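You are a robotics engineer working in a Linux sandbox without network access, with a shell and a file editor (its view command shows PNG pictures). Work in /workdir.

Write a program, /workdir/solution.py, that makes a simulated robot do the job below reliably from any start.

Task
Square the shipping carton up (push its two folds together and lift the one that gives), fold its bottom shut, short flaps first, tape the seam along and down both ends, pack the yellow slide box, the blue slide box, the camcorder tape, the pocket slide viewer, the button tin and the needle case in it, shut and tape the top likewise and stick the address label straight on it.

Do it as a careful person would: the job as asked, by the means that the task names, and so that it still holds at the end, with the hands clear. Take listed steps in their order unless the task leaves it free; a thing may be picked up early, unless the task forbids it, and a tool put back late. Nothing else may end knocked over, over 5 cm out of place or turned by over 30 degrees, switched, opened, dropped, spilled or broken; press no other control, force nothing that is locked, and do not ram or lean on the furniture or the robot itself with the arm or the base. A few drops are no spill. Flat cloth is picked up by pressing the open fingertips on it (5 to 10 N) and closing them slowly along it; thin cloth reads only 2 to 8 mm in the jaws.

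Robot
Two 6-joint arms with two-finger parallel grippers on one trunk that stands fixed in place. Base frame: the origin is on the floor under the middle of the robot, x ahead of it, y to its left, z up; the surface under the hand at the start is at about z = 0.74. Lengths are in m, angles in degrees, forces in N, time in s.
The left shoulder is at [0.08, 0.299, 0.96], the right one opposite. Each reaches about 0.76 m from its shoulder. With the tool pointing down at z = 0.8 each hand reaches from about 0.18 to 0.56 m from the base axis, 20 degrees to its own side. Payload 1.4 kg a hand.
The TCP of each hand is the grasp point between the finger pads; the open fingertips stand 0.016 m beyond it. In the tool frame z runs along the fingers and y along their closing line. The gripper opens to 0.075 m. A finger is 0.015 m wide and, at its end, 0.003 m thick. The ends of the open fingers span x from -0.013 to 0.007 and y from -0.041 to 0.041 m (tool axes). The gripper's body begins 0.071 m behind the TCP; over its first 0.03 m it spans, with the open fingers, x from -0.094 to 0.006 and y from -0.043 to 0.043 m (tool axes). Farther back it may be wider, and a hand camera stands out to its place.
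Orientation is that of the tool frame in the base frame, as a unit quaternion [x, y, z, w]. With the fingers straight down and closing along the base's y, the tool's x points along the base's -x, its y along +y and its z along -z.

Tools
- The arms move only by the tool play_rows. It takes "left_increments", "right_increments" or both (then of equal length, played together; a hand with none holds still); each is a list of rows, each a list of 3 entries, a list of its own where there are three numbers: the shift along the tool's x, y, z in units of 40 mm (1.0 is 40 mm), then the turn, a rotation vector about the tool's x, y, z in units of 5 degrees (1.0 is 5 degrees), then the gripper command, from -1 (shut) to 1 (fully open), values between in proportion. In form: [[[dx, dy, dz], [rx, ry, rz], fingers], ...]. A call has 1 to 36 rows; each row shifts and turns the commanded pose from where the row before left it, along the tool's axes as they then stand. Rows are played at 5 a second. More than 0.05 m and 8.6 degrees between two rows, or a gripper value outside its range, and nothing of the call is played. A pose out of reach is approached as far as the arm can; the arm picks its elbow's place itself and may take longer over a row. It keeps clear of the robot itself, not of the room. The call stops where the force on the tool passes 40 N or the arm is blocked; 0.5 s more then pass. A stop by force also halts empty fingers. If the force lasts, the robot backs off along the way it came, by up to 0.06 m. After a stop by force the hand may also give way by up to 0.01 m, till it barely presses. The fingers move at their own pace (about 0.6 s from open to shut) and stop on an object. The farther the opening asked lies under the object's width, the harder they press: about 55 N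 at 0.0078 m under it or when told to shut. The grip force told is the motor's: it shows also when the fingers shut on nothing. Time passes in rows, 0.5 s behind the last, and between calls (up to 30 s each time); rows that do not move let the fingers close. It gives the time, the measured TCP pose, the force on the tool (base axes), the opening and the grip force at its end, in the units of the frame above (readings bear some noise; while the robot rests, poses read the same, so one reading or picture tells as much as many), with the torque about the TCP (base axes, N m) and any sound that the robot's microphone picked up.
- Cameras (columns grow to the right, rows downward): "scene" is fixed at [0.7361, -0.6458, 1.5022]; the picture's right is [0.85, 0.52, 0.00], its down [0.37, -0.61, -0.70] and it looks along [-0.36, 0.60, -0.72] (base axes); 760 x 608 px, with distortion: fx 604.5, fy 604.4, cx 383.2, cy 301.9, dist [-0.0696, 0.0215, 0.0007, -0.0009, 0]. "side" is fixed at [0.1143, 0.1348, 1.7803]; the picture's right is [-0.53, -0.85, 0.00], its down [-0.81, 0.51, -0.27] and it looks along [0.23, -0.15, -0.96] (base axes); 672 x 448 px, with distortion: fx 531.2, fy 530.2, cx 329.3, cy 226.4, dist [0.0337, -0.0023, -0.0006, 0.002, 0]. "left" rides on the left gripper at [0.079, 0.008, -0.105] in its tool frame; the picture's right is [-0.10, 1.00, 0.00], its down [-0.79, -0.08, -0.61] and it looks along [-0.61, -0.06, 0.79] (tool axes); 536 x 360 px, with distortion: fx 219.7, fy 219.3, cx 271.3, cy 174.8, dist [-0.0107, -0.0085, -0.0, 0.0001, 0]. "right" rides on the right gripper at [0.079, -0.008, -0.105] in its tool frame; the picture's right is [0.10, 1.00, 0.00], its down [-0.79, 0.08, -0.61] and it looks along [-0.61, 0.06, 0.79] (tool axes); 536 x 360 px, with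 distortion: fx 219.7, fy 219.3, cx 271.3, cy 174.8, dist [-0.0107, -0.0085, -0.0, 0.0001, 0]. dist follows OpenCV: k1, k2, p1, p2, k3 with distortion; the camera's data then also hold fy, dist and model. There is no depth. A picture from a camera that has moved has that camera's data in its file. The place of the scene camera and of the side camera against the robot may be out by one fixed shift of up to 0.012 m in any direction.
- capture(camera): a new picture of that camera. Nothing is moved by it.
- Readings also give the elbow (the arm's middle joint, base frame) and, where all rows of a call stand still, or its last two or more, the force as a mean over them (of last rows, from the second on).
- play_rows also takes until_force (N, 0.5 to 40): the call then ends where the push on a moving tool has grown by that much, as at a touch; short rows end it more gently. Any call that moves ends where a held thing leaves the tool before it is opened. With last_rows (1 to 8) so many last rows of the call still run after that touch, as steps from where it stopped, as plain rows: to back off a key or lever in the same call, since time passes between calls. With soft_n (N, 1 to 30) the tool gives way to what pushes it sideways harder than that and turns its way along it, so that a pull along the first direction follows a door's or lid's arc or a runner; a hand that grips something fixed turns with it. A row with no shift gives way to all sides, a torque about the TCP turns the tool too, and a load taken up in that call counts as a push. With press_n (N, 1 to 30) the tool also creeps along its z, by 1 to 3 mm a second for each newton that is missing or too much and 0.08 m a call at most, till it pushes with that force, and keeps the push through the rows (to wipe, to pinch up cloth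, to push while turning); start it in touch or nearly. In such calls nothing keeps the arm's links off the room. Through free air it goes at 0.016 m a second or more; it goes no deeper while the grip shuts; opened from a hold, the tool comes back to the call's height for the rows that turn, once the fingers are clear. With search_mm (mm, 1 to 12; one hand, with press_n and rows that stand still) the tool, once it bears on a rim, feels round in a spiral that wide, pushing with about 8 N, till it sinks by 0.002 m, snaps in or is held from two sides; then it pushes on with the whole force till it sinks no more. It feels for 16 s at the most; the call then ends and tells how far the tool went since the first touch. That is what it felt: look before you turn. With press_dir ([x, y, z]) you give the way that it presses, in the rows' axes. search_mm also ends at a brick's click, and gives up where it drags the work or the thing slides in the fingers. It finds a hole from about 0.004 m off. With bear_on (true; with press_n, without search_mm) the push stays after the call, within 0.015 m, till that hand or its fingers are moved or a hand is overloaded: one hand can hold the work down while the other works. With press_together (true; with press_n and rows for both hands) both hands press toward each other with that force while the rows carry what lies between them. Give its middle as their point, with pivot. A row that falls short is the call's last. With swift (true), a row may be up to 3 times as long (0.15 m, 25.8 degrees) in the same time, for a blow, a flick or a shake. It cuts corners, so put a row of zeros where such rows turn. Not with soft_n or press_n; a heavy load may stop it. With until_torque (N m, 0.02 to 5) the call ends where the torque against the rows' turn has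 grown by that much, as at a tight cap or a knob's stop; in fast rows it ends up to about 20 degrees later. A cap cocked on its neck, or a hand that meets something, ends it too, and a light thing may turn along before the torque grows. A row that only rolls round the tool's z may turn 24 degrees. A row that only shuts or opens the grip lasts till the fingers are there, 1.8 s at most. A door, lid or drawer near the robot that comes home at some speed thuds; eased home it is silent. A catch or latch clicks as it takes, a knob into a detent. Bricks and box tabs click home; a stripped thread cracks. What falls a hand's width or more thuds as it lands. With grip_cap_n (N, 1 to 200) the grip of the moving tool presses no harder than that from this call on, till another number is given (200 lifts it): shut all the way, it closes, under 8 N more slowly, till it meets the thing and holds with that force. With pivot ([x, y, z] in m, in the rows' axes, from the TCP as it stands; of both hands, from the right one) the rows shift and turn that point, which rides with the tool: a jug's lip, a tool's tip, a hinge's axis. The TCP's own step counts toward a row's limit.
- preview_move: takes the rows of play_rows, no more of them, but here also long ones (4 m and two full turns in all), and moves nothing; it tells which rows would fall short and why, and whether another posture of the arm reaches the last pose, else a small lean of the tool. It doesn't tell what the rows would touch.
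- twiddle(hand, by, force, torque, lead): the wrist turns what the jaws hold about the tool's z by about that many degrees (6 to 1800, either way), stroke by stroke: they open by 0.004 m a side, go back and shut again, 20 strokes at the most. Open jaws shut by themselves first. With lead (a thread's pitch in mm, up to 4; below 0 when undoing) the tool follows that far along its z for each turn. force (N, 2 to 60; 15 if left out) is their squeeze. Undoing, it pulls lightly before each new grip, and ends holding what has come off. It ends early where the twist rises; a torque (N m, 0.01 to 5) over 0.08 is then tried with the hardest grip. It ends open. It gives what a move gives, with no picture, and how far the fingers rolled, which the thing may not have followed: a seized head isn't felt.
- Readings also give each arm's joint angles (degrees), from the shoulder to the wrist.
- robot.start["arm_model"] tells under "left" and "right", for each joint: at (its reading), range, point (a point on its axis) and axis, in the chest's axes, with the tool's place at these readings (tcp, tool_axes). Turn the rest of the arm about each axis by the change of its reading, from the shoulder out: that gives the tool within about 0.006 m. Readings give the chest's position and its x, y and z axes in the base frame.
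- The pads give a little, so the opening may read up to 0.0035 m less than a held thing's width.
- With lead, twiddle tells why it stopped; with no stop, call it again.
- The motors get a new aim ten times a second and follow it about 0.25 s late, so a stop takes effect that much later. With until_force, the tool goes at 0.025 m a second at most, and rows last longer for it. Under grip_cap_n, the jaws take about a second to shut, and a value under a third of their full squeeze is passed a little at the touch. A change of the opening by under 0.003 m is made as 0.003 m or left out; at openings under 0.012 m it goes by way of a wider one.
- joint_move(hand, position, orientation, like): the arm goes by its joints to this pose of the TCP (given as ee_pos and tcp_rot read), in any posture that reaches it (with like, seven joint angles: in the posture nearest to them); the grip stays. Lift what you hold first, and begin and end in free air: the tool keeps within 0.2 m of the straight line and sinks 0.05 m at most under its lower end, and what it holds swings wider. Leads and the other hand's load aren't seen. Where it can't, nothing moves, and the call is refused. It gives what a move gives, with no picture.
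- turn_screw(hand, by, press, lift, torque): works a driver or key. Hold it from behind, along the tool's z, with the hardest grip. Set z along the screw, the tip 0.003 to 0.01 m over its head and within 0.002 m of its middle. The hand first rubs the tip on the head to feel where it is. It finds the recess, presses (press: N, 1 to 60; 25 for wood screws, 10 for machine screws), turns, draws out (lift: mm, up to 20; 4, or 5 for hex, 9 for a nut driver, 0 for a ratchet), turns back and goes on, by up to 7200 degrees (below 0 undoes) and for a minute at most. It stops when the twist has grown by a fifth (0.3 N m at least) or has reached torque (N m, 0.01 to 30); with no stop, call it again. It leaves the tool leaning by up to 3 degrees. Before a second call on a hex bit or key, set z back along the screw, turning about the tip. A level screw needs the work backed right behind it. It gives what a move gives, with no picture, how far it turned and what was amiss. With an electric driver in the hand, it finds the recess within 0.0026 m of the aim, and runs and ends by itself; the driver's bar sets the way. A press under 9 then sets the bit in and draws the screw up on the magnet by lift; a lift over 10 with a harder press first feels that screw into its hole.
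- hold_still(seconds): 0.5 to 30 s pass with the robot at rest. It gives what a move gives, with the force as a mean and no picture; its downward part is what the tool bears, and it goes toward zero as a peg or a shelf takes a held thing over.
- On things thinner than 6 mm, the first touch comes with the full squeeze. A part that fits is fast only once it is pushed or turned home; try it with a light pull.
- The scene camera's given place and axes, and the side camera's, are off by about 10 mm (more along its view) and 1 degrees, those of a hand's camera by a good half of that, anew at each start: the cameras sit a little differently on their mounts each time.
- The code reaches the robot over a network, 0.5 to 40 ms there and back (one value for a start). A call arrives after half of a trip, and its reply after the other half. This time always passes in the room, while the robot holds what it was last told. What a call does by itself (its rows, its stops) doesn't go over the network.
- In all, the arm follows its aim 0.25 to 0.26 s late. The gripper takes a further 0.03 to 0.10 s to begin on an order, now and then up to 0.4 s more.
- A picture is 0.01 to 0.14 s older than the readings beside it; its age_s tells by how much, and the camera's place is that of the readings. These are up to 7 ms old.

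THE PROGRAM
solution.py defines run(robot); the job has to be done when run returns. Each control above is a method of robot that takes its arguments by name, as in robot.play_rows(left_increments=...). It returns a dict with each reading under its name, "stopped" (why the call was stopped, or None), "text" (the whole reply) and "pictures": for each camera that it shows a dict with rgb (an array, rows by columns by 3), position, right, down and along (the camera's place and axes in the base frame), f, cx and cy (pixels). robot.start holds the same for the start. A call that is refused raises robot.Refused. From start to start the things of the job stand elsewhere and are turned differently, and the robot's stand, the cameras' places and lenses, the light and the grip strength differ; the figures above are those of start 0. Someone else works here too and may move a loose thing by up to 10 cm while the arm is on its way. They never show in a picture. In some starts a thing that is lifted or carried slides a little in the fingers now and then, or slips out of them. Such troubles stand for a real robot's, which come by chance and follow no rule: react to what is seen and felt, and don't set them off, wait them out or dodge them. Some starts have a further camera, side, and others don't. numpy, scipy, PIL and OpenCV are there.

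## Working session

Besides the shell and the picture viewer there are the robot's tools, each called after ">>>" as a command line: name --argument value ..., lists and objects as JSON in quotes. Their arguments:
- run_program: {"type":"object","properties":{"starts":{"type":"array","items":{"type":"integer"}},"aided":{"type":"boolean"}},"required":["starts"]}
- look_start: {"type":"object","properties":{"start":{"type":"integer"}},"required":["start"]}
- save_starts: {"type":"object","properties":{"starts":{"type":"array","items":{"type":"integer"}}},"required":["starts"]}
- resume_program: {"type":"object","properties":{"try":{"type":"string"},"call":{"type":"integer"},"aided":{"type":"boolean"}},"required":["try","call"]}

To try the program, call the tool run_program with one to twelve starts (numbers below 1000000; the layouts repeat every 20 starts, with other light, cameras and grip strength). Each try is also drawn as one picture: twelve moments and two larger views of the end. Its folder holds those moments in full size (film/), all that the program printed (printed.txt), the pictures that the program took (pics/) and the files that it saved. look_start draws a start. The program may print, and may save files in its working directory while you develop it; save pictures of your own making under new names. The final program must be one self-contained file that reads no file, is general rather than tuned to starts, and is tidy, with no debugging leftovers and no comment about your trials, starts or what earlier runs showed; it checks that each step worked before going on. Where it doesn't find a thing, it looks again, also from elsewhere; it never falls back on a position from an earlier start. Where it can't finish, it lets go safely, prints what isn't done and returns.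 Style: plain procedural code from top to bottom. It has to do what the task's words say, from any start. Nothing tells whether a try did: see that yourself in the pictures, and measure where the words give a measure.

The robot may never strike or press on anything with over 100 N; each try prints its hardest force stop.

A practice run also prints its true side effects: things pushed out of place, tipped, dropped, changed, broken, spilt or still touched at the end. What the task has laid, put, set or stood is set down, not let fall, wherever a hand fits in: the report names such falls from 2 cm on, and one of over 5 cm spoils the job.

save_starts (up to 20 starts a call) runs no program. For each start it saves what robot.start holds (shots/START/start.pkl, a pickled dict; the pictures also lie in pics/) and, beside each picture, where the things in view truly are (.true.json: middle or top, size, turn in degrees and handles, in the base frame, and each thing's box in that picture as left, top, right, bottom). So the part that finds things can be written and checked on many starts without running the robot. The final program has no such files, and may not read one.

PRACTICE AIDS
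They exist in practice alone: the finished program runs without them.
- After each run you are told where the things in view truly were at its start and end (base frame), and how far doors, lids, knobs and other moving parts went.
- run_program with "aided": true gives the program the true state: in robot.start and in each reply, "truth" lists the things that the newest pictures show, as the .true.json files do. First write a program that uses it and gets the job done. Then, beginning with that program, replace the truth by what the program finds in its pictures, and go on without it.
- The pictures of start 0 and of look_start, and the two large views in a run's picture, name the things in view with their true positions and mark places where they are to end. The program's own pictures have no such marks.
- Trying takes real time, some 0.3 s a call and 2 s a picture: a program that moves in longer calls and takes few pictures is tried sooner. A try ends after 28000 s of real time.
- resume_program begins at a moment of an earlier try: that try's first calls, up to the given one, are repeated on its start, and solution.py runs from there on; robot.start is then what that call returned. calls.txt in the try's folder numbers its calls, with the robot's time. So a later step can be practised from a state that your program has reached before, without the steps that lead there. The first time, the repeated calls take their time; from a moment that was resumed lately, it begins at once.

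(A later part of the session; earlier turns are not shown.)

```bash
cd /workdir && cat src/see.py src/model.py src/find.py
```

```text
# ---------------------------------------------------------------- cameras

def given_place(picture):
    u, _, v = np.linalg.svd(np.array([picture['right'], picture['down'], picture['along']], float).T)
    return frame(picture['position'], u @ v)


def look(camera):
    """A new picture, with the camera's true place under 'T'."""
    picture = dict(S['robot'].capture(camera=camera)['pictures'][camera], name=camera)
    picture['T'] = S['fixed'].get(camera, given_place(picture))
    if camera in HANDS:
        picture['q'] = link_angles(camera)
        if camera not in S['mount']:
            S['mount'][camera] = inverse(reading(S['reply'], camera)) @ picture['T']
        picture['T'] = pose(camera) @ S['mount'][camera]
    return picture


def lens(picture):
    K = np.array([[picture['f'], 0, picture['cx']], [0, picture.get('fy', picture['f']), picture['cy']], [0, 0, 1]])
    return K, np.array(picture.get('dist', np.zeros(5)), float)


def project(picture, points):
    K, (k1, k2, p1, p2, k3) = lens(picture)
    c = apply(inverse(picture['T']), points)
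    depth = np.maximum(c[..., 2], 1e-3)
    x, y = c[..., 0] / depth, c[..., 1] / depth
    r = np.minimum(x * x + y * y, 10)
    s = 1 + k1 * r + k2 * r * r + k3 * r ** 3
    u = (x * s + 2 * p1 * x * y + p2 * (r + 2 * x * x)) * K[0, 0] + K[0, 2]
    v = (y * s + p1 * (r + 2 * y * y) + 2 * p2 * x * y) * K[1, 1] + K[1, 2]
    unseen = (c[..., 2] < 0.01) | (r > 1.5 * (K[0, 2] ** 2 + K[1, 2] ** 2) / K[0, 0] ** 2)
    return np.where(unseen[..., None], -99.0, np.stack([u, v], -1))


def bearings(picture, pixels):
    n = cv2.undistortPoints(np.asarray(pixels, float).reshape(-1, 1, 2), *lens(picture)).reshape(-1, 2)
    rays = np.c_[n, np.ones(len(n))]
    return rays / np.linalg.norm(rays, axis=1, keepdims=True)


def on_plane(picture, pixels, height):
    rays, eye = bearings(picture, pixels) @ picture['T'][:3, :3].T, picture['T'][:3, 3]
    return eye + rays * ((height - eye[2]) / np.minimum(rays[:, 2:], -1e-3))


def grid(x0, x1, y0, y1, z, step):
    x, y = np.meshgrid(np.arange(x1, x0, -step), np.arange(y1, y0, -step), indexing='ij')
    return np.stack([x, y, np.full(x.shape, z)], -1)


def sample(picture, points, image=None):
    return cv2.remap(picture['rgb'] if image is None else image, project(picture, points).astype(np.float32),
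                     None, cv2.INTER_LINEAR)


def features(picture, mask):
    """SIFT points of the picture itself and of the table as seen from above."""
    sift = cv2.SIFT_create(nfeatures=600, contrastThreshold=0.015, edgeThreshold=8, enable_precise_upscale=True)
    grey = cv2.cvtColor(picture['rgb'], cv2.COLOR_RGB2GRAY)
    plan = grid(0.1, 0.7, -0.75, 0.65, 0.755, 0.0016)
    seen = cv2.erode(sample(picture, plan, mask), np.ones((13, 13), np.uint8))
    pixels, marks = [np.zeros((0, 2))], [np.zeros((0, 128), np.float32)]
    for flat, image, allowed in ((False, grey, mask), (True, sample(picture, plan, grey), seen)):
        points, found = sift.detectAndCompute(image, allowed)
        small = [p.size < 14 for p in points]
        if any(small):
            uv = np.array([p.pt for p in points])[small]
            if flat:
                uv = project(picture, plan[0, 0] - 0.0016 * np.c_[uv[:, 1], uv[:, 0], np.zeros(len(uv))])
            pixels.append(uv)
            marks.append(found[small])
    pixels, marks = np.vstack(pixels), np.vstack(marks)
    return pixels, bearings(picture, pixels), np.sqrt(marks / marks.sum(1, keepdims=True))


def matches(first, second, A, B):
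    """Bearings of the points that two pictures, taken at about A and B, have in common."""
    alike = first[2] @ second[2].T
    j = alike.argmax(1)
    best = alike.max(1)
    i = np.nonzero((best > 0.92) & (alike.max(0)[j] == best))[0]
    j = j[i]
    same = abs(second[0][j][:, None] - second[0]).sum(2) < 4
    clear = 1 - best[i] < 0.7 * (1 - np.where(same, 0, alike[i]).max(1, initial=0))
    a, b = first[1][i[clear]], second[1][j[clear]]
    ra, rb, base = a @ A[:3, :3].T, b @ B[:3, :3].T, unit(B[:3, 3] - A[:3, 3])
    normal = np.cross(base, ra)
    likely = (abs((normal * rb).sum(1)) < 0.22 * np.linalg.norm(normal, axis=1)) & (ra @ base > rb @ base - 0.2)
    a, b = a[likely], b[likely]
    if len(a) >= 14:
        good = cv2.findEssentialMat(a[:, :2] / a[:, 2:], b[:, :2] / b[:, 2:], np.eye(3), cv2.RANSAC, 0.99, 0.0045)[1]
        if good is not None and np.count_nonzero(good) >= 12:
            return a[good.ravel() > 0], b[good.ravel() > 0]
    return a[:0], b[:0]


def epipolar(places, I, J, a, b, focal):
    """Pixels by which matched bearings miss each other."""
    ra, rb = np.einsum('nij,nj->ni', places[I, :3, :3], a), np.einsum('nij,nj->ni', places[J, :3, :3], b)
    base = places[J, :3, 3] - places[I, :3, 3]
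    ca, cb = np.cross(base, ra), np.cross(base, rb)
    return (ra * cb).sum(1) / np.sqrt((cb * cb).sum(1) / focal[I] ** 2 + (ca * ca).sum(1) / focal[J] ** 2)


def finger_marks(pictures):
    """Mask of what the open hand leaves free in its own pictures, and the pixels of its two tips."""
    light = np.percentile([p['rgb'][..., 0] for p in pictures], 65, axis=0).astype(np.float32)
    dark, bright = np.percentile(light[120:200, 170:370], [4, 70])
    _, labels = cv2.connectedComponents((light < (dark + bright) / 2).astype(np.uint8))
    hand = labels == np.bincount(labels[260:][labels[260:] > 0]).argmax()
    tips = []
    for left in (150, 268):
        v, u = np.nonzero(hand[:, left:left + 118])
        top, column = v.min() - 5, int(u[v < v.min() + 2].mean()) + left - 7
        patch = cv2.resize(light[top:top + 14, column:column + 15], None, fx=4, fy=4, interpolation=cv2.INTER_CUBIC)
        v, u = np.nonzero(patch < np.percentile(patch, [4, 70]).mean())
        tips.append([(u[v < v.min() + 8].mean() + 0.5) / 4 - 0.5 + column, v.min() / 4 - 0.5 + top])
    hand[285:, 100:440] = True
    return cv2.erode((~hand).astype(np.uint8) * 255, np.ones((11, 11), np.uint8)), np.array(tips)


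def calibrate(pictures):
    """Fit the encoders' offsets and the cameras' true places to pictures of the resting table."""
    fixed = [p['name'] for p in pictures if p['name'] not in HANDS]
    own = {h: [p for p in pictures if p['name'] == h] for h in HANDS}
    marks = {h: finger_marks(own[h]) for h in HANDS}
    S['free'] = {h: marks[h][0] for h in HANDS}
    found = [features(p, S['free'].get(p['name'], np.full(p['rgb'].shape[:2], 255, np.uint8))) for p in pictures]
    pairs = [(i, j, *matches(found[i], found[j], pictures[i]['T'], pictures[j]['T']))
             for i in range(len(pictures)) for j in range(i)]
    I, J = (np.concatenate([np.full(len(p[2]), p[k]) for p in pairs]) for k in (0, 1))
    a, b = (np.vstack([p[k] for p in pairs]) for k in (2, 3))
    focal = np.array([p['f'] for p in pictures])
    spread = np.array([2, 1, 1, 3, 3, 4, 0.005, 0.005, 0.01, 0.5, 0.5, 0.5] * 2
                      + [0.015, 0.015, 0.02, 1, 1, 1] * len(fixed))

    def nudged(T, by):
        return T @ frame(by[:3], turn(by[3:6], 1))

    def unpack(x):
        x = x * spread
        return ({h: x[12 * k:12 * k + 6] for k, h in enumerate(HANDS)},
                {h: nudged(S['mount'][h], x[12 * k + 6:]) for k, h in enumerate(HANDS)},
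                {p['name']: nudged(p['T'], x[24 + 6 * fixed.index(p['name']):]) for p in pictures if p['name'] in fixed})

    def misses(x):
        offset, mount, stands = unpack(x)
        places = np.array([stands[p['name']] if p['name'] in fixed else
                           forward(p['name'], p['q'] + offset[p['name']]) @ mount[p['name']] for p in pictures])
        tips = [project(dict(own[h][0], T=mount[h]), [[0.0047, -0.0395, 0.016], [0.0047, 0.0395, 0.016]])
                - marks[h][1] for h in HANDS]
        return np.r_[epipolar(places, I, J, a, b, focal), np.ravel(tips)]

    x = np.zeros(len(spread))
    for scale in (40, 20, 10, 5, 3, 2, 1.5, 1.5, 1.5):
        miss = misses(x)
        weight = np.r_[np.full(len(I), 0.35), np.full(8, 2.0)] / np.sqrt(1 + (miss / scale) ** 2) ** 1.5
        slopes = np.array([(misses(x + 1e-3 * e) - miss) / 1e-3 for e in np.eye(len(x))]) * weight
        x -= np.linalg.solve(slopes @ slopes.T + np.eye(len(x)), slopes @ (miss * weight) + x)
    miss = misses(x)
    S['offset'], S['mount'], S['fixed'] = unpack(x)
    for h in HANDS:
        S['goal'][h] = pose(h)
    return np.count_nonzero(abs(miss) < 1), np.median(abs(miss)), miss[-8:]


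# Tool place (y toward the hand's own side), heading, lean and roll of the calibration views.
SURVEY = ((0.30, 0.22, 0.99, -10, 5, 50), (0.33, 0.33, 0.93, 0, -12, 0), (0.45, 0.25, 0.98, -60, 25, 0),
          (0.44, 0.05, 0.94, -80, 10, -40), (0.40, -0.05, 1.08, -45, 35, -50), (0.33, -0.08, 0.93, -50, 10, 10),
          (0.33, 0.02, 0.96, 30, 25, 0), (0.28, 0.10, 0.95, -40, -8, -30), (0.28, 0.30, 0.98, -50, 35, -40),
          (0.36, 0.27, 0.95, 60, 8, -10), (0.27, 0.33, 1.0, 0, 0, -20))


def survey():
    pictures = []
    move(PARK)
    for hand in HANDS:
        s = SIDE[hand]
        for x, y, z, yaw, lean, roll in SURVEY:
            go(hand, frame([x, s * y, z], aim(s * yaw, lean, s * roll)), wait=2)
            pictures.append(look(hand))
        go(hand, PARK[hand], wait=2)
        pictures.append(look(hand))
    return pictures + [look(name) for name in S['robot'].start['pictures'] if name not in HANDS]


# ---------------------------------------------------------------- the things of the job

BOARD = 0.749
TIP = vec(0, 0, 0.016)

# The carton's frame is in its middle, with x along the seam and z toward the flaps in hand.
LONG, WIDE, HIGH, FLAP = 0.11, 0.075, 0.048, 0.075
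HINGES = {'left': frame([-LONG, 0, 0.044], turn(Z, -90)), 'right': frame([LONG, 0, 0.044], turn(Z, 90)),
          'front': frame([0, -WIDE, HIGH]), 'back': frame([0, WIDE, HIGH], turn(Z, 180))}
ON_FLAPS, ON_SIDE, ON_BOTTOM = BOARD + 0.124, BOARD + 0.077, BOARD + 0.05
LYING = np.array([-Y, Z, -X]).T

# The gun's frame has x from the handle to the nose and z out of its upper side.
ROLLER = vec(0.141, -0.050, 0)
TURNING_GRIP = frame([-0.045, -0.0176, 0], aim(0, 0))
TAPING_GRIP = frame([-0.041, -0.0176, 0], aim(0, 0, 180))
GUN_BALLS = np.array([(x, -0.0176, 0, 0.02) for x in (-0.138, -0.105, -0.075)]
                     + [(0.038, 0.01, 0, 0.053), (0.12, -0.035, 0, 0.032)])

# Sizes of the goods in the order of packing, each with its place: row, the hand's lean, and what it is laid on.
GOODS = {'pocket slide viewer': ((0.056, 0.060, 0.034), 1, 36, None),
         'button tin': ((0.054, 0.054, 0.026), -1, 36, None),
         'yellow slide box': ((0.075, 0.054, 0.030), 1, 8, None),
         'blue slide box': ((0.075, 0.054, 0.030), -1, 8, None),
         'camcorder tape': ((0.075, 0.053, 0.018), 0.6, 8, 'yellow slide box'),
         'needle case': ((0.080, 0.030, 0.020), -1, 8, 'blue slide box')}


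def flap(name, angle=0):
    """Frame of a flap folded in by the angle: x along its crease, y out of its inner face."""
    return S['carton'] @ HINGES[name] @ frame([0, 0, 0], turn(X, -angle))


def heading(T):
    return angle_of(T[1, 0], T[0, 0])


def placed(x, y, z, yaw):
    return frame([x, y, z], turn(Z, yaw))


def rectangle(x0, x1, y0, y1, z):
    return np.array([[x0, y0, z], [x1, y0, z], [x1, y1, z], [x0, y1, z]])


def carton_faces(skew, upper, lower):
    """Walls and flaps of the carton, whose short walls are off square by the skew; the folds go as in HINGES."""
    half, faces = turn(Z, skew) @ (WIDE * Y), []
    walls = ((-LONG * X, skew - 90, WIDE, 0.044), (LONG * X, skew + 90, WIDE, 0.044),
             (-half, 0, LONG, HIGH), (half, 180, LONG, HIGH))
    for (middle, yaw, w, h), *folds in zip(walls, upper, lower):
        wall = frame(middle, turn(Z, yaw) @ turn(X, 90))
        faces.append(apply(wall, rectangle(-w, w, -h, h, 0.002)))
        for way, fold in zip((1, -1), folds):
            hinge = wall @ frame([0, way * h, 0], turn(X, -way * fold))
            faces.append(apply(hinge, rectangle(0.002 - w, w - 0.002, 0, way * FLAP, 0.002)))
    return faces


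def flat_faces():
    """The upper side of the flat carton, in a frame on the floor under the middle of its lower long wall."""
    faces = [rectangle(*x, *y, 0) for h, y in ((0.044, (-0.038, 0.108)), (HIGH, (-0.258, -0.042)))
             for x in ((h, h + FLAP), (-h - FLAP, -h))] + [rectangle(-0.046, 0.046, -0.26, 0.11, 0)]
    return [face + np.outer(BOARD + np.interp(face[:, 1], [-0.04, 0.11], [0.012, 0.007]), Z) for face in faces]


def disc(x, y, z, radius):
    return vec(x, y, z) + turn(Z, np.arange(0, 360, 20)) @ (1.015 * radius * X)


def labelled(size, colour, a, b):
    x, y, z = np.array(size) / 2
    return [(rectangle(-x, x, -y, y, z), colour), (rectangle(-a, a, -b, b, z), PAPER)]


# The upper sides of the things, in the colours that they have beside such wood.
WOOD, PAPER, RED, SLATE = (178, 140, 94), (222, 215, 198), (195, 75, 68), (68, 68, 68)
LOOKS = {'yellow slide box': labelled((0.075, 0.054, 0.030), (235, 195, 65), 0.03, 0.015),
         'blue slide box': labelled((0.075, 0.054, 0.030), (65, 90, 145), 0.03, 0.015),
         'camcorder tape': labelled((0.075, 0.053, 0.018), SLATE, 0.0305, 0.015),
         'needle case': labelled((0.080, 0.030, 0.020), (72, 118, 72), 0.033, 0.0085),
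         'button tin': [(disc(0, 0, 0.013, 0.027), (170, 62, 58)), (disc(0, 0, 0.013, 0.0205), PAPER)],
         'pocket slide viewer': [(rectangle(-0.028, 0.028, -0.03, 0.03, 0.017), PAPER),
                                 (rectangle(-0.021, 0.021, -0.023, 0.008, 0.017), (55, 58, 60)),
                                 (rectangle(-0.026, 0.026, 0.0175, 0.0205, 0.017), SLATE)],
         'tape gun': [(disc(0.038, 0.01, 0.024, 0.053), (205, 135, 65)), (disc(0.038, 0.01, 0.024, 0.0365), RED),
                      (rectangle(-0.153, -0.02, -0.0286, -0.0066, 0.0135), RED), (disc(0.141, -0.05, 0.025, 0.012), SLATE)],
         'address label': [(rectangle(-0.025, 0.083, -0.058, 0.058, 0), (85, 85, 85)),
                           (rectangle(-0.057, 0.057, -0.038, 0.038, 0), (235, 230, 225))]}


# ---------------------------------------------------------------- fitting shapes to pictures

def clear_of(picture, spheres):
    """Mask of the pixels that the balls leave free."""
    rows, columns = picture['rgb'].shape[:2]
    pixels = np.stack(np.meshgrid(np.arange(2, columns, 4), np.arange(2, rows, 4)), -1)
    rays = bearings(picture, pixels) @ picture['T'][:3, :3].T
    free = np.ones(len(rays), bool)
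    for middles, radii in spheres:
        to = middles - picture['T'][:3, 3]
        beyond = (to * to).sum(1) - radii ** 2
        free &= (rays @ to[beyond > 0].T < np.sqrt(beyond[beyond > 0])).all(1)
    free = cv2.erode(free.reshape(pixels.shape[:2]).astype(np.uint8), np.ones((3, 3), np.uint8))
    return cv2.resize(free, (columns, rows), interpolation=cv2.INTER_NEAREST)


def tones(rgb):
    """Lightness and two hues, in which shade and colour cast are mere shifts."""
    return np.log(np.asarray(rgb, np.float32) + 20) @ np.float32([[0.33, 1.5, 0], [0.34, -1.5, 1.5], [0.33, 0, -1.5]])


def hidden(faces, eye, points):
    behind, rays = np.zeros(len(points), bool), points - eye
    for face in faces:
        sides = np.roll(face, -1, 0) - face
        normal = unit(np.cross(sides[0], sides[1]))
        share = (face[0] - eye) @ normal / (rays @ normal + 1e-12)
        inward = np.cross(normal, sides) / np.linalg.norm(sides, axis=1, keepdims=True)
        within = (eye + share[:, None] * rays) @ inward.T - (face * inward).sum(1)
        behind |= (within > 0).all(1) & (share > 0) & ((1 - share) * np.linalg.norm(rays, axis=1) > 0.004)
    return behind


def ticks(faces):
    """Matrices that make of the faces' corners the two ends of short pieces of their sides."""
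    sizes = [len(face) for face in faces]
    corners, first = np.vstack(faces), np.eye(sum(sizes))
    second = first[np.concatenate([np.roll(np.arange(end - n, end), -1) for n, end in zip(sizes, np.cumsum(sizes))])]
    lines = [np.linspace(a, b, int(np.linalg.norm((b - a) @ corners) / 0.018) + 2) for a, b in zip(first, second)]
    return np.vstack([line[:-1] for line in lines]), np.vstack([line[1:] for line in lines])


def edges_beside(picture, a, b, reach):
    """How well the picture shows an edge at 61 steps across each piece from a to b, and the steps in pixels."""
    u, v = project(picture, a), project(picture, b)
    scale = picture['f'] / apply(inverse(picture['T']), a)[:, 2:]
    step = (v - u)[:, ::-1] * [1, -1] / np.linalg.norm(v - u, axis=1, keepdims=True) * scale * reach / 30
    pixels = np.linspace(u, v, 8, axis=1)[:, 1:-1, None] + np.arange(-32, 33)[:, None] * step[:, None, None]
    image = cv2.GaussianBlur(picture['tones'], (0, 0), 0.7)
    across = cv2.remap(image, pixels.reshape(-1, 65, 2).astype(np.float32), None, cv2.INTER_CUBIC,
                       borderMode=cv2.BORDER_REPLICATE).reshape(-1, 6, 65, 3).mean(1)
    slope = np.linalg.norm(across[:, 2:] - across[:, :-2], axis=2) / (2 * scale * reach / 30)
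    crest = (slope[:, 1:-1] > slope[:, 2:]) & (slope[:, 1:-1] >= slope[:, :-2])
    return crest * (slope ** 2 / (slope ** 2 + 0.04 ** 2))[:, 1:-1], step


def fit(shape, spread, pictures, reaches=(0.03, 0.012, 0.006)):
    """The changes, of about the given spread, by which the shape's faces lie best on the pictures' edges."""
    spread, x, chance = np.array(spread, float), np.zeros(len(spread)), np.random.default_rng(0)
    first, second = ticks(shape(x))
    for reach in reaches:
        faces = shape(x * spread)
        a, b = first @ np.vstack(faces), second @ np.vstack(faces)
        middles = (a + b) / 2
        moved = np.array([(first + second) / 2 @ np.vstack(shape((x + 0.01 * e) * spread)) for e in np.eye(len(x))])
        tables, slopes, weights = [], [], []
        for p in pictures:
            seen = np.all([sample(p, end[None], p['clear'])[0] for end in (a, b)], 0)
            seen &= ~hidden(faces, p['T'][:3, 3], middles) & (np.linalg.norm(project(p, a) - project(p, b), axis=1) > 2)
            if seen.any():
                table, step = edges_beside(p, a[seen], b[seen], reach)
                shifts = project(p, moved[:, seen]) - project(p, middles[seen])
                tables.append(table)
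                slopes.append(100 * (shifts * step).sum(2) / (step * step).sum(1))
                weights.append(np.minimum(1, 0.25 / np.linalg.norm(middles[seen] - p['T'][:3, 3], axis=1)))
        if not tables:
            return x * spread, 0.0
        table, slopes, weights = np.vstack(tables), np.hstack(slopes), np.concatenate(weights)
        near = np.exp(-0.5 * ((np.arange(-40, 41)[:, None] - np.arange(-30, 31)) / (2 + 0.018 / reach)) ** 2)
        table = (table[:, None] * near).max(2) * weights[:, None] / (weights.sum() + 3)
        best = x[None]
        for size in np.geomspace(1.3, 0.08, 12) * reach / reaches[0]:
            steps = chance.normal(0, size, (500, len(x))) * (chance.random((500, len(x))) < 0.5)
            tried = np.vstack([best, best[chance.integers(len(best), size=500)] + steps])
            support = table[np.arange(len(table)), np.clip((tried - x) @ slopes + 40.5, 0, 80).astype(int)].sum(1)
            order = np.argsort(0.002 * (tried ** 2).sum(1) - support)[:25]
            best = tried[order]
        x = best[0]
    return x * spread, support[order[0]]


def nudged(T, by):
    """The frame shifted by three lengths and turned about the vertical."""
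    return frame(T[:3, 3] + by[:3], turn(Z, by[3]) @ T[:3, :3])


def fit_rigid(faces, T, spread, pictures, **options):
    by, support = fit(lambda by: [apply(nudged(T, by), face) for face in faces], spread, pictures, **options)
    return nudged(T, by), support


def spot(name, pictures, level):
    """Where the thing's colours fit the bench best, as seen from above, and how well."""
    faces, colours = zip(*LOOKS[name])
    plan = grid(0.08, 0.7, -0.82, 0.72, level + faces[0][0, 2], 0.003)
    seen, total = 0, 1e-9
    for p in pictures:
        rays = p['T'][:3, 3] - plan
        weight = sample(p, plan, p['clear']) * (rays[..., 2] ** 4 * p['f'] / np.linalg.norm(rays, axis=2) ** 5) ** 2
        seen, total = seen + weight[..., None] * (sample(p, plan, p['tones']) - S['wood'][p['name']]), total + weight
    seen = (seen / total[..., None]).astype(np.float32)
    half, found = int(np.linalg.norm(np.vstack(faces)[:, :2], axis=1).max() / 0.003) + 3, []
    for yaw in range(-180, 180, 10):
        paint = np.full((8 * half + 4, 8 * half + 4, 3), WOOD, np.uint8)
        for face, colour in zip(faces, colours):
            cv2.fillConvexPoly(paint, (4 * half + 2 - (face @ turn(Z, yaw).T)[:, 1::-1] / 0.00075).astype(np.int32), colour)
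        pattern = tones(cv2.resize(paint, None, fx=0.25, fy=0.25, interpolation=cv2.INTER_AREA)) - tones(WOOD)
        area = cv2.dilate((abs(pattern).max(2) > 0.01).astype(np.float32), np.ones((3, 3)))
        alike = sum(cv2.filter2D(seen[..., k], -1, pattern[..., k]) for k in range(3))
        alike *= 2 / (cv2.filter2D((seen * seen).sum(2), -1, area) + (pattern * pattern).sum())
        found.append((alike.max(), *plan.reshape(-1, 3)[alike.argmax(), :2], level, yaw))
    return placed(*max(found)[1:]), max(found)[0]
```

```bash
cd /workdir && cat src/job.py src/aid.py src/dbg.py exp/j1.py tools/mk.py
```

```text
# ---------------------------------------------------------------- small moves

def require(fact, trouble):
    if not fact:
        raise Failed(trouble)


def drawn_back(T, by):
    return T @ frame([0, 0, -by])


def height(hand):
    return apply(pose(hand), S['contact'][hand])[2]


def set_carton(C, reach=HIGH + FLAP):
    S['carton'] = C
    S['solids']['carton'] = (C @ frame([0, 0, (reach - HIGH - FLAP) / 2]), (LONG, WIDE, (reach + HIGH + FLAP) / 2))


def take_flap(hand, before, hold):
    S['contact'][hand] = np.zeros(3)
    travel(hand, before, opening(0.04))
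    go(hand, hold, speed=0.08, exact=True)
    fingers(hand, SHUT)
    note('take')  #D
    require(0.0008 < width(hand) < 0.008, 'the hand did not get hold of a flap')


def let_go(hand, *way, gap=0.03):
    fingers(hand, opening(gap))
    relax(hand)
    go(hand, list(way) or drawn_back(S['goal'][hand], 0.06), speed=0.12)


# ---------------------------------------------------------------- squaring the carton up

def lift_fold(flat):
    """Pin the lower wall by the strip of its flap that shows, push the right fold toward it and lift that fold."""
    S['contact'] = {'left': vec(0.006, 0.003, 0.016), 'right': vec(0, -0.0375, 0.016)}
    floor = dict.fromkeys(HANDS, BOARD)
    slant = turn(X, -np.interp(flat[1, 3], [-0.1, 0.08], [48, 25])) @ aim(0, -8)

    def pin(x, z):
        return flat @ tip([x, -0.022, floor['left'] + z], slant, S['contact']['left'])

    def pad(y, z, lean):
        return flat @ tip([0.111, y, floor['right'] + z], turn(X, lean) @ aim(), S['contact']['right'])

    def press(hand, T, force):
        go(hand, T, speed=0.03)
        go(hand, T, push={hand: -force * Z}, least=3)
        return height(hand)

    travel('left', pin(0.145, 0.04), SHUT)
    floor['left'] = press('left', pin(0.145, 0), 16)
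    x = 0.141
    for edge in (0.118, 0.111, 0.104, 0.097):
        for x in np.linspace(x, edge, 5):
            track({'left': pin(x, 0.009)})
            print('sweep', round(x, 4), apply(inverse(flat) @ pose('left'), S['contact']['left']) - floor['left'] * Z)  #D
        rise = press('left', pin(edge - 0.002, 0.002), 16) - floor['left']
        print('rise', round(rise, 4), apply(inverse(flat) @ pose('left'), S['contact']['left']))  #D
        if 0.0018 < rise < 0.005:
            break
    require(0.0018 < rise < 0.005, 'the fingertips did not find the edge of the flat carton')
    travel('right', pad(-0.266, 0.07, 8), OPEN)
    go('right', pad(-0.266, 0.02, 8), speed=0.1, exact=True)
    floor['right'] = press('right', pad(-0.266, 0, 9), 4)
    print('floor', floor)  #D
    go('right', pad(-0.258, 0.002, 17), speed=0.03)
    note('pin', 'left', 'right', 'scene')  #D
    arc = [(a, -0.107 - 0.147 * np.cos(np.radians(a)), 0.147 * np.sin(np.radians(a)) - 0.003)
           for a in (2, 6, 12, 20, 30, 40, 50, 58)]
    for a, y, z in arc:
        move({'left': S['goal']['left'], 'right': pad(y, z, min(28, 15 + a))}, speed=0.05, least=3,
             push={'left': [-1, -5, -16], 'right': [0, 5 if a < 3 else 7, 0]})
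    note('lifted', 'scene')  #D
    assert force('right')[1] > 1.5  #D
    move({'left': S['goal']['left'], 'right': [pad(y - 0.006, z, 28) for _, y, z in arc[:2:-1]]}, speed=0.06,
         push={'left': [0, 0, -16]})
    go('left', S['goal']['left'], least=3)
    for hand in HANDS:
        relax(hand)
    move({'left': [pin(0.125, 0.02), pin(0.125, 0.09)], 'right': [pad(-0.27, 0.06, 20), pad(-0.28, 0.11, 10)]}, speed=0.1)


def push_folds(flat):
    """Push the two folds together and past square, so that the creases keep the tube open."""
    S['contact'] = dict.fromkeys(HANDS, TIP)
    away = vec(0.07, -np.clip(flat[1, 3], 0.08, 0.145))

    def both(a, slack=0.0):
        share = 1 if slack else np.clip((a - 25) / 60, 0, 1)
        x, y = away * share
        c, s = 2 * WIDE * np.cos(np.radians(a)), 2 * WIDE * np.sin(np.radians(a))
        leans = 50 if slack else np.interp(a, [40, 120], [10, 50]), np.interp(a, [15, 60], [8, 0])
        return {'left': flat @ tip([x, y + 0.116 + slack / 2, BOARD + 0.0015], turn(X, -leans[0]) @ aim(0, 8 * share)),
                'right': flat @ tip([x, y - 0.118 - c - slack, BOARD - 0.015 + s], turn(X, leans[1]) @ aim(0, 15 * share))}

    beside = {hand: shifted(both(15)[hand], 0, 0.008 * SIDE[hand], 0.001) for hand in HANDS}
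    move({hand: shifted(beside[hand], 0, 0, 0.08) for hand in HANDS}, grip=dict.fromkeys(HANDS, SHUT))
    settle(HANDS, 0.002)
    move(beside, speed=0.08)
    note('beside', 'scene')  #D
    for a in (25, 35, 50, 65, 85, 105, 125):
        move(both(a), speed=0.07, push={'left': [0, -3, -2], 'right': [0, 3, -a / 50]}, least=3)
    S['reply'] = S['robot'].hold_still(seconds=8)
    note('over', 'scene')  #D
    move({hand: [both(a, 0.004)[hand] for a in range(125, 60, -10)] for hand in HANDS}, speed=0.06)
    for hand in HANDS:
        relax(hand)
    move({'left': [shifted(S['goal']['left'], 0, 0.015, 0.03), shifted(S['goal']['left'], 0, 0.03, 0.16)],
          'right': shifted(S['goal']['right'], 0, -0.1, 0.06)}, speed=0.15)
    return flat @ frame([away[0], away[1] - 0.02, ON_SIDE], LYING)


def stand_up(goal):
    """Take the lying carton by its upper flap and stand it on its far end."""
    C = S['carton']
    C = C @ frame(turn(Z, S['skew']) @ (WIDE * Y) - WIDE * Y)
    hold, edge = frame([0.01, WIDE, 0.105], aim(0, 45)), apply(C, [0, -WIDE, BOARD - goal[2, 3]])

    def tipped(a):
        return frame(edge, turn(C[:3, 0], -a)) @ frame(-edge) @ C

    first = frame((C @ hold)[:3, 3], (tipped(26) @ hold)[:3, :3])
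    S['contact']['left'] = np.zeros(3)
    S['solids']['carton'] = (C @ frame([-0.02, 0, 0]), (0.13, WIDE, 0.11))
    travel('right', PARK['right'])
    travel('left', shifted(first, C[:3, :3] @ vec(-0.025, 0, 0.04)), opening(0.07))
    go('left', first, speed=0.06)
    go('left', tipped(26) @ hold, opening(0.008), speed=0.08)
    fingers('left', SHUT)
    note('tipped', 'scene', 'left')  #D
    require(0.0008 < width('left') < 0.008, 'the hand did not get hold of the lying carton')
    halfway = frame([*(C[:2, 3] + goal[:2, 3]) / 2, tipped(60)[2, 3] + 0.01], tipped(60)[:3, :3])
    go('left', [halfway @ hold, shifted(goal, 0, 0, 0.02) @ hold], speed=0.1, spin=30, exact=True)
    go('left', shifted(goal, 0, 0, -0.001) @ hold, speed=0.03)
    let_go('left')
    set_carton(goal @ frame(WIDE * Y - turn(Z, S['skew']) @ (WIDE * Y)))


def turn_over():
    """Pinch the carton's ends near its front wall, so that it swings onto its back as it is lifted."""
    C = S['carton']
    S['contact'] = dict.fromkeys(HANDS, TIP)
    slant = {'left': aim(30, 50, -45), 'right': aim(125, 58, 40)}

    def pinch(T, out=0.0):
        return {h: T @ tip([-SIDE[h] * (0.116 + out), 0, 0], slant[h]) for h in HANDS}

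    def carry(T, force=7, **options):
        move(pinch(T), push={h: force * SIDE[h] * T[:3, 0] for h in HANDS}, **options)

    axle = C @ frame([0, -0.052, -0.012])
    down = placed(0.39, S['bay'], ON_SIDE + 0.052, -85)
    for hand in HANDS:
        travel(hand, shifted(pinch(axle, 0.035)[hand], 0, 0, 0.02), SHUT)
    move(pinch(axle, 0.01), speed=0.08)
    settle(HANDS, 0.002)
    carry(axle, least=4)
    note('pinched', 'scene')  #D
    carry(shifted(between(axle, down, 0.3), -0.01, 0, 0.065), speed=0.08)
    note('hung', 'scene')  #D
    carry(shifted(down, -0.02, 0, 0.04), speed=0.08)
    carry(shifted(down, 0, 0, -0.002), speed=0.05)
    note('laid', 'scene')  #D
    carry(down, 0, least=3)
    move({h: [pinch(down, 0.03)[h], shifted(pinch(down, 0.05)[h], 0, 0, 0.06)] for h in HANDS}, speed=0.1)
    set_carton(down @ frame([0, 0, -0.052], turn(X, 90)) @ frame([0, 0, -0.012]))


# ---------------------------------------------------------------- folding the flaps

def fold_short(hand, R, along):
    """Fold the short flap on the hand's side well in, while the other hand holds the front flap."""
    mate = HANDS[hand == 'left']
    S['contact'][hand] = TIP

    def on(a, out=0.004):
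        point = [np.interp(a, [40, 110], [along, along / 2]), -out, 0.057]
        return tip(apply(flap(hand, a), point), S['carton'][:3, :3] @ R)

    travel(hand, shifted(on(0, 0.045), 0, 0, 0.01), SHUT)
    go(hand, on(0, 0.025), speed=0.08, exact=True)
    for a in (0, 15, 35, 60, 85, 105):
        force = min(5.5, 2.5 + a / 5) * flap(hand, a)[:3, 1]
        move({hand: on(a), mate: S['goal'][mate]}, push={hand: force, mate: force * [-1, -1, 0]}, speed=0.07, least=2)
        note(f'{hand}{a}', 'scene')  #D
    S['reply'] = S['robot'].hold_still(seconds=3)
    move({hand: [on(85, 0.006), on(55, 0.008), shifted(on(40, 0.01), 0, 0, 0.045)], mate: S['goal'][mate]}, speed=0.1)


def end_of(name, a):
    """The left hand's hold on the end of a long flap."""
    way = 1 if name == 'front' else -1
    return flap(name, a) @ frame([-0.092 * way, 0, 0.052], aim(90 - 90 * way, 55))


def fold_flaps(level, bay):
    near, far = placed(0.34, S['bay'], level, -62), placed(0.43, bay, level, -46)
    hold = frame([-0.05, 0, 0.057], aim(0, 45))
    front = shifted(flap('front'), S['carton'][:3, :3] @ (WIDE * Y - turn(Z, S['skew']) @ (WIDE * Y)))
    take_flap('left', drawn_back(front @ hold, 0.06), front @ hold)
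    set_carton(near)
    go('left', flap('front') @ hold, speed=0.06)
    find_carton({}, 'right')
    fold_short('right', aim(90, 10), -0.043)
    find_carton({'right': 58}, 'right')
    hold = flap('front', -5) @ frame([0.085, 0, 0.048], aim(180, 10))
    beside = shifted(hold, S['carton'][:3, :3] @ vec(0.06, 0, 0.015))
    take_flap('right', beside, hold)
    let_go('left')
    fold_short('left', aim(-10, 40, -15), 0.03)
    find_carton({'left': 58, 'right': 58}, 'left')
    take_flap('left', drawn_back(end_of('front', 0), 0.06), end_of('front', 0))
    let_go('right', beside)
    mark('shorts')  #D

    # The right hand lies along both short flaps, or the long ones would jam on their edges.
    def iron(z):
        return S['carton'] @ tip([-0.058, 0.017, z], aim(180, 40, 180), [-0.007, 0, 0.016])

    find_carton({'left': 58, 'right': 58}, 'right')
    S['contact']['right'] = vec(-0.05, 0, -0.027)
    travel('right', iron(0.135), SHUT)
    go('right', iron(0.088), speed=0.08, exact=True)
    go('right', iron(0.042), push={'right': -4 * Z}, speed=0.05)
    note('iron', 'scene', 'left')  #D
    go('left', [end_of('front', a) for a in (14, 28, 46)], push={'left': -3 * Z}, spin=25)
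    note('half', 'scene')  #D
    relax('right')
    go('right', [iron(0.075), S['carton'] @ tip([-0.04, 0.02, 0.15], aim(155, 45, 160))], speed=0.1)
    set_carton(far)
    go('left', end_of('front', 46), push={'left': -2 * Z}, speed=0.06)
    note('moved', 'scene')  #D

    def on_front(a, out=0.004):
        return tip(apply(flap('front', a), [0.05, -out, 0.052]), S['carton'][:3, :3] @ aim(90, 40))

    S['contact']['right'] = TIP
    travel('right', on_front(42, 0.05))
    find_carton({'left': 88, 'right': 88, 'front': 42}, 'right')
    go('right', on_front(42, 0.012), speed=0.08)
    track({'left': [end_of('front', a) for a in (46, 58, 68)], 'right': [on_front(a) for a in (46, 58, 68)]})
    note('front68', 'scene')  #D
    let_go('left', gap=0.022)
    track({'right': [on_front(80), on_front(90)]})
    relax('right')
    go('right', on_front(90, 0.002), push={'right': -17 * Z})
    find_carton({'left': 90, 'right': 90, 'front': 90}, 'left')
    take_flap('left', drawn_back(end_of('back', 0), 0.06), end_of('back', 0))
    go('left', [end_of('back', a) for a in (14, 28, 46)], push={'left': -3 * Z}, spin=25)
    track({'left': [end_of('back', a) for a in (58, 70, 70)]}, most=8)
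    note('back70', 'scene')  #D
    relax('left')
    go('left', end_of('back', 40))
    let_go('left', gap=0.025)
    S['contact']['left'] = TIP
    set_carton(S['carton'], 0.1)
    travel('left', on_seam(0.13, 0.016), OPEN)
    track({'left': [on_seam(z, y) for z, y in ((0.095, 0.016), (0.075, 0.01), (0.06, 0.004), (0.048, 0), (0.048, 0))]})
    go('right', on_front(90), least=3)
    relax('left')
    go('left', on_seam(0.049), push={'left': -20 * Z})
    go('right', shifted(on_front(90), 0, 0, 0.06), speed=0.08)


def on_seam(z, y=0.0):
    """The open left hand with a finger over each long flap."""
    return S['carton'] @ tip([-0.075, y, z], aim(0, 20))


# ---------------------------------------------------------------- taping

def take_gun(hold):
    G = find_gun()
    travel('right', shifted(G @ hold, 0, 0, 0.08), opening(0.056))
    G = find_gun('right')
    del S['solids']['gun']
    go('right', shifted(G @ hold, 0, 0, 0.012), speed=0.08, exact=True)
    go('right', G @ hold, speed=0.03)
    fingers('right', SHUT)
    require(0.016 < width('right') < 0.026, 'the hand did not get hold of the tape gun')
    hold_gun(hold)
    go('right', shifted(G @ hold, 0, 0, 0.04), speed=0.08)
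    return G


def hold_gun(hold):
    S['gun hold'] = hold
    S['load']['right'] = 5 * Z, apply(inverse(hold), [0.02, 0, 0])
    S['contact']['right'] = apply(inverse(hold), ROLLER)
    S['carried']['right'] = np.c_[apply(inverse(hold), GUN_BALLS[:, :3]), GUN_BALLS[:, 3]]


def lay_gun(G):
    hold = G @ S['gun hold']
    go('right', [shifted(hold, 0, 0, 0.04), shifted(hold, 0, 0, 0.01)], speed=0.1)
    S['load']['right'] = np.zeros(3), np.zeros(3)
    go('right', hold, speed=0.03)
    del S['carried']['right']
    let_go('right', shifted(hold, 0, 0, 0.08), gap=0.05)
    S['gun'] = G
    S['solids']['gun'] = G, (0.154, 0.063, 0.029)


def shift_gun(goal):
    """Move the gun over the table, turning it where it lay at first, clear of the label."""
    G = take_gun(TURNING_GRIP)
    aside = S['gun aside']
    go('right', placed(aside[0, 3], S['gun home'][1, 3], G[2, 3] + 0.04, heading(aside)) @ TURNING_GRIP, speed=0.12)
    lay_gun(goal)


def tape_seam():
    """One strip: up the right end, along the seam and down the left end, where the blade cuts it."""
    def gun(x, z, dip):
        R = turn(Y, dip) @ turn(X, 90)
        return S['carton'] @ frame(vec(x, 0, z) - R @ ROLLER, R) @ S['gun hold']

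    def roll(steps, force):
        for step in steps:
            track({'right': gun(*step)}, push={'right': S['carton'][:3, :3] @ force}, speed=0.06, most=6)
            rolled(step)  #D

    shut = dict.fromkeys(HINGES, 90)
    set_carton(S['carton'], HIGH)
    G = take_gun(TAPING_GRIP)
    go('right', shifted(G @ TAPING_GRIP, 0, 0, 0.15), speed=0.12)
    swing({'right': gun(0.19, 0.04, 105)}, speed=0.15, spin=30)
    find_gun_in_hand()
    find_carton(shut, 'left', 'right')
    go('right', gun(0.138, 0, 106), speed=0.08, exact=True)
    mark('gun')  #D
    roll([(0.124, z, 108) for z in (-0.002, 0.008, 0.02, 0.032, 0.042)], -6 * X)
    roll([(0.123, 0.052, 108)], -2 * X)
    roll([(0.119, 0.064, 105), (0.112, 0.066, 105)], 0 * X)
    roll([(x, 0.062, 100) for x in (0.108, 0.098, 0.088, 0.072, 0.055, 0.035)], -5 * Z)
    note('cells', 'scene')  #D

    # The tape now keeps the flaps shut, and the left hand holds the carton from beside the seam.
    edge = S['carton'] @ tip([-0.06, 0.052, 0.05], aim(-50, 48, -40))
    go('left', on_seam(0.05), least=3)
    go('left', [on_seam(0.075), shifted(edge, 0, 0, 0.025)], SHUT, speed=0.1, exact=True)
    go('left', edge, push={'left': -4 * Z}, speed=0.05)
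    go('left', edge, push={'left': -18 * Z}, least=4)
    note('edge', 'scene')  #D
    roll([(x, 0.062, np.interp(x, [-0.06, 0.035], [35, 100])) for x in np.arange(0.02, -0.112, -0.016)], -5 * Z)
    roll([(-0.117, 0.064, 35), (-0.127, 0.056, 35), (-0.128, 0.047, 35)], 0 * X)
    roll([(-0.124, z, 33) for z in (0.044, 0.034, 0.022, 0.01, 0.002)], 6 * X)
    note('wall2', 'scene')  #D
    roll([(-0.124, 0.002, dip) for dip in (42, 50, 58)], 6 * X)
    relax('right')
    go('right', gun(-0.15, 0.004, 40), speed=0.06)
    go('left', edge, least=4)
    go('left', shifted(edge, 0, 0, 0.04), speed=0.1)
    mark('taped')  #D
    travel('left', PARK['left'], OPEN)
    go('right', [gun(-0.15, 0.1, 40), gun(0.02, 0.1, 90), gun(0.19, 0.1, 105)], speed=0.15)
    swing({'right': shifted(S['gun aside'] @ S['gun hold'], 0, 0, 0.15)}, speed=0.15, spin=30)
    find_gun_in_hand()
    lay_gun(S['gun aside'])
    find_carton(shut, 'right')
def sight(name,cams,**kw):
    cams=['scene',*cams]+(['side'] if 'side' in S['fixed'] else [])
    T=snap(name,cams); pickle.dump({k:S.get(k) for k in('carton','skew','gun','gun hold','free')}|kw,open(f'prior_{NSNAP[0]-1:02d}.pkl','wb')); return T
def find_flat(*cams):
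    T=sight('flat',cams); c=T.get('shipping carton') or S['truth0']['shipping carton']
    return placed(*c['centre'][:2],0,c['yaw']+90)
def find_carton(folds,*cams):
    T=sight('carton',cams,folds=folds); F=frame([0,0,0],turn(X,180*S['turned']))
    C,th=true_carton(T,S['carton']@F,90+S['skew']); C=C@F
    print('    moved',((C[:3,3]-S['carton'][:3,3])*1000).round(),round(heading(C)-heading(S['carton']),1))
    set_carton(frame([*C[:2,3],S['carton'][2,3]],turn(Z,heading(C)-heading(S['carton']))@S['carton'][:3,:3]),HIGH+FLAP*np.cos(np.radians(min(folds.get(n,0) for n in HINGES))))
    S['skew']=0 if S['turned'] else th-90
def find_gun(*cams):
    g=sight('gun',cams).get('red tape gun')
    if g: print('    gun',g['centre'],g['yaw'],g['tilt'],'was',S['gun'][:3,3]); S['gun']=placed(*g['centre'][:2],0.778,g['yaw'])
    S['solids']['gun']=S['gun'],(0.154,0.063,0.029)
    return S['gun']
def find_gun_in_hand():
    T=sight('inhand',['right']); S['H']=S['gun hold']
    if 'red tape gun' in T: true_H(T); hold_gun(S['H'])

import pickle,base64,zlib,time
np.set_printoptions(precision=3,suppress=True,linewidth=200)
say=print
def print(*a):
    with open('log.txt','a') as f: say(*a,file=f)
class Counter:
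    def __init__(s,robot,n): s.r=robot; s.n=n; s.start=robot.start; s.Refused=robot.Refused; s.truth={}
    def __getattr__(s,k):
        def f(**a):
            out=getattr(s.r,k)(**a); s.n+=1
            if out.get('stopped'): print('  STOP',s.n,out['stopped'][:200])
            for line in out['text'].split('\n'):
                if any(w in line for w in ('sound','short','heard','note')): print('  TXT',s.n,line[:200])
            if k=='capture':
                for t in out.get('truth',[]): s.truth[t['name']]=t
            return out
        return f
def check(name):
    pickle.dump(({k:v for k,v in S.items() if k!='robot'},S['robot'].n),open(f'ck_{name}.pkl','wb'))
    print('CHECK',name,S['robot'].n,'t',S['reply']['t'])
NSNAP=[0]
def snap(name,cams=('scene','side'),say=True):
    S['robot'].truth={}; out=[]
    for c in cams:
        p=look(c); cv2.imwrite(f'snap_{NSNAP[0]:02d}_{name}_{c}.png',p['rgb'][...,::-1]); out.append(p)
    T=S['robot'].truth
    pickle.dump((out,T,{h:pose(h) for h in HANDS},{k:v for k,v in S['reply'].items() if k not in('pictures','truth')}),open(f'snap_{NSNAP[0]:02d}_{name}.pkl','wb'))
    if say:
        c=T.get('shipping carton',{})
        print(NSNAP[0],name,c.get('centre'),c.get('yaw'),c.get('tilt'),' '.join(''.join(w[0] for w in n.split()[2:])+'=%d'%t['now'] for n,t in T.items() if 'now' in t))
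    NSNAP[0]+=1
    return T
def tell(*hands):
    for h in hands:
        P=pose(h); G=S['goal'][h]
        print('   ',h,P[:3,3],'err',((P[:3,3]-G[:3,3])*1000).round(1),rotvec(P[:3,:3]@G[:3,:3].T).round(1),'F',S['reply'][h+'_ft_force'],'w',width(h))
def start(robot):
    if STATE is None:
        begin(Counter(robot,0)); S['truth0']={t['name']:t for t in robot.start.get('truth',[])}
        return None
    st,n=pickle.loads(zlib.decompress(base64.b64decode(STATE)))
    begin(robot); S.update(st); S['robot']=Counter(robot,n)
    S.setdefault('push',{h:np.zeros(3) for h in HANDS})
    S.setdefault('load',{h:(np.zeros(3),np.zeros(3)) for h in HANDS})
    return STAGE
def force(h,at=None):
    at=S['contact'][h] if at is None else at
    q=joints_for(h,reading(S['reply'],h)); T,P,A=chain(h,q+S['offset'][h])
    tau=np.radians(joints_for(h,S['command'][h])-q-give(h,q,*S['load'][h]))*STIFFNESS
    J=np.cross(A,apply(T,at)-P); w=1/(np.radians(FRICTION)*STIFFNESS)
    return np.linalg.lstsq(J*w[:,None],tau*w,rcond=None)[0].round(1)
def tf(*hands):
    print('     ',*[f"{h[0]} {apply(pose(h),S['contact'][h])} e{((apply(pose(h),S['contact'][h])-apply(S['goal'][h],S['contact'][h]))*1000).round().astype(int)} f{force(h)}" for h in hands])
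def part(T,n):
    t=T.get('shipping carton '+n); return None if t is None else np.array(t['centre'])
def parts(T):
    print('     ',' '.join(''.join(w[0] for w in n.split()[2:])+str(t['centre']) for n,t in T.items() if 'now' in t))
def model_parts(th,flap):
    c,s=np.cos(np.radians(th)),np.sin(np.radians(th)); out={}
    walls={'front':(vec(-.075*c,-.075*s,0),Y,.048),'back':(vec(.075*c,.075*s,0),-Y,.048),'right':(vec(.11,0,0),vec(-s,c,0),.044),'left':(vec(-.11,0,0),vec(s,-c,0),.044)}
    for n,(p,inw,h) in walls.items():
        out[n+' wall']=p
        for e,sg in(('bottom',1),('top',-1)):
            a=np.radians(flap.get(f'{n} {e} flap',0)); out[f'{n} {e} flap']=p+sg*Z*(h+.0375*np.cos(a))+inw*.0375*np.sin(a)
    return out
def true_carton(T,guess,th=90):
    obs={n[16:]:np.array(t['centre']) for n,t in T.items() if n.startswith('shipping carton ') and 'now' in t}
    if 'shipping carton' in T: obs['front wall']=np.array(T['shipping carton']['centre'])
    fl={n[16:]:t['now'] for n,t in T.items() if 'now' in t}
    th=fl.get('left wall',fl.get('right wall',180-fl.get('back wall',180-th))); M=model_parts(th,fl)
    def un(x): return frame(guess[:3,3]+x[:3],turn(x[3:],57.3)@guess[:3,:3])
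    r=least_squares(lambda x:np.r_[np.ravel([apply(un(x),M[n])-p for n,p in obs.items()]),x*1e-3],np.zeros(6)); C=un(r.x)
    print('    carton',C[:3,3],'x',C[:3,0],'z',C[:3,2],'head %.1f th %.0f res %.4f'%(np.degrees(np.arctan2(C[1,0],C[0,0])),th,abs(r.fun).max()))
    return C,th
FL={'left':(vec(-.11,0,.044),X),'right':(vec(.11,0,.044),-X),'front':(vec(0,-.075,.048),Y),'back':(vec(0,.075,.048),-Y)}
def spot(C,f,a,out=0.004,r=0.06,side=0):
    p,n=FL[f]; c,s=np.cos(np.radians(a)),np.sin(np.radians(a))
    return apply(C,p+r*(n*s+Z*c)+out*(-n*c+Z*s)+side*np.cross(Z,n))
def normal(C,f,a): return C[:3,:3]@(FL[f][1]*np.cos(np.radians(a))-Z*np.sin(np.radians(a)))
def gun(C,x,z,b,y=0):
    R=turn(Y,b)@turn(X,90); return C@frame(vec(x,y,z)-R@ROLLER,R)@S['H']
def gs(name,cams=('scene','side')):
    T=snap(name,cams); g=T.get('red tape gun',{}); G=pose('right')@inverse(S['H']); C=S['C'][0]
    print('   gun',None if not g else ((np.array(g['centre'])-G[:3,3])*1000).round(),'roller',(apply(inverse(C)@G,ROLLER)*1000).round(),'ax',(C[:3,:3].T@G[:3,2]).round(2),'F',(C[:3,:3].T@force('right',apply(inverse(S['H']),ROLLER))).round(1),[n for n in T if 'tape' in n and n not in('red tape gun','camcorder tape')])
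    return T
def load(w): S['load']['right']=(vec(0,0,w),apply(inverse(S['H']),[0.02,0,0]))
def true_H(T):
    g=T['red tape gun']; G=pose('right')@inverse(S['H']); a=unit(G[:3,:3]@vec(-0.094,-0.0176,0)); b=unit(np.array(g['handles'][0])-g['centre']); k=np.cross(a,b)
    G=frame(g['centre'],turn(k,57.3)@G[:3,:3]); S['H']=inverse(G)@pose('right'); print('   H',S['H'][:3,3],'turned',(k*57.3).round(1),g['yaw'],g['tilt'],angle_of(G[1,2],G[0,2]))
def note(name,*cams):
    if cams: snap(name,cams)
    else: print(name)
    print('     ',*[f"{h[0]} {apply(pose(h),S['contact'][h])} e{((apply(pose(h),S['contact'][h])-apply(S['goal'][h],S['contact'][h]))*1000).round().astype(int)} f{force(h).round().astype(int)} w{width(h)*1000:.1f}" for h in HANDS])
def mark(name): check(name+('%d'%(S['carton'][2,3]<0.85)))
def rolled(step):
    C=S['carton']; print('   roll',np.round(step,3),(apply(inverse(C)@pose('right'),S['contact']['right'])*1000).round(),(C[:3,:3].T@force('right')).round(1))
def s_cal():
    pics=survey(); pickle.dump((pics,S['mount']),open('survey.pkl','wb')); print(calibrate(pics))
def s_open():
    flat=find_flat(); cx,cy=flat[:2,3]; S['turned']=0; S['skew']=-15
    S['gun']=S['gun home']=placed(cx+0.041,cy-0.357,0.778,5); S['solids']['gun']=S['gun'],(0.154,0.063,0.029)
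    S['solids']['feeder']=(frame([cx+0.125,cy-0.5,0.785]),(0.078,0.05,0.04)); S['solids']['wall']=(frame([0.3,cy+0.65,1]),(1,0.1,1))
    S['bay']=float(np.clip(-0.065,cy-0.225,cy-0.015)); y=S['bay']-0.315
    S['gun aside']=placed(0.255,y,0.778,angle_of(y+0.255,0.2)+98)
    lift_fold(flat)
def s_tube():
    set_carton(push_folds(find_flat('left','right'))); find_carton({},'left','right')
def s_stood():
    stand_up(placed(0.35,max(S['bay'],S['gun home'][1,3]+0.24),ON_FLAPS,-62))
def s_aside():
    shift_gun(S['gun aside']); find_carton({},'left','right')
def s_folded(): fold_flaps(ON_FLAPS,S['bay']-0.01)
def s_taped(): tape_seam()
def s_lying(): turn_over(); S['turned']=1; find_carton({},'left','right')
def s_upright(): stand_up(placed(0.335,S['bay'],ON_BOTTOM,-60)); find_carton({},'left')
def run(robot):
    st=start(robot); names=[n[2:] for n in globals() if n.startswith('s_')]
    for k in('solids','carried'): S.setdefault(k,{})
    for n in names[names.index(st)+1 if st else 0:names.index(LAST)+1]:
        globals()['s_'+n](); check(n)
import sys,pickle,base64,zlib,os,glob
parts=[p for p in ['kin','arm','see','model','find','job','dbg','aid'] if os.path.exists(f'src/{p}.py')]
s=''.join(open(f'src/{p}.py').read() for p in parts)
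s+=f"LAST={os.environ.get('LAST')!r}\n"
if len(sys.argv)>2:
    d=(glob.glob(f'runs/{sys.argv[2]}')+glob.glob(f'runs/{sys.argv[2]}*'))[0]
    raw=open(f'{d}/ck_{sys.argv[3]}.pkl','rb').read(); st,n=pickle.loads(raw)
    st['reply']={k:v for k,v in st['reply'].items() if k!='pictures'}
    s+=f"STATE={base64.b64encode(zlib.compress(pickle.dumps((st,n))))!r}\nSTAGE={sys.argv[3]!r}\n"; print('resume',d,n)
else: s+="STATE=None\n"
s+=open(sys.argv[1]).read()
open('solution.py','w').write(s); compile(s,'solution.py','exec')
```

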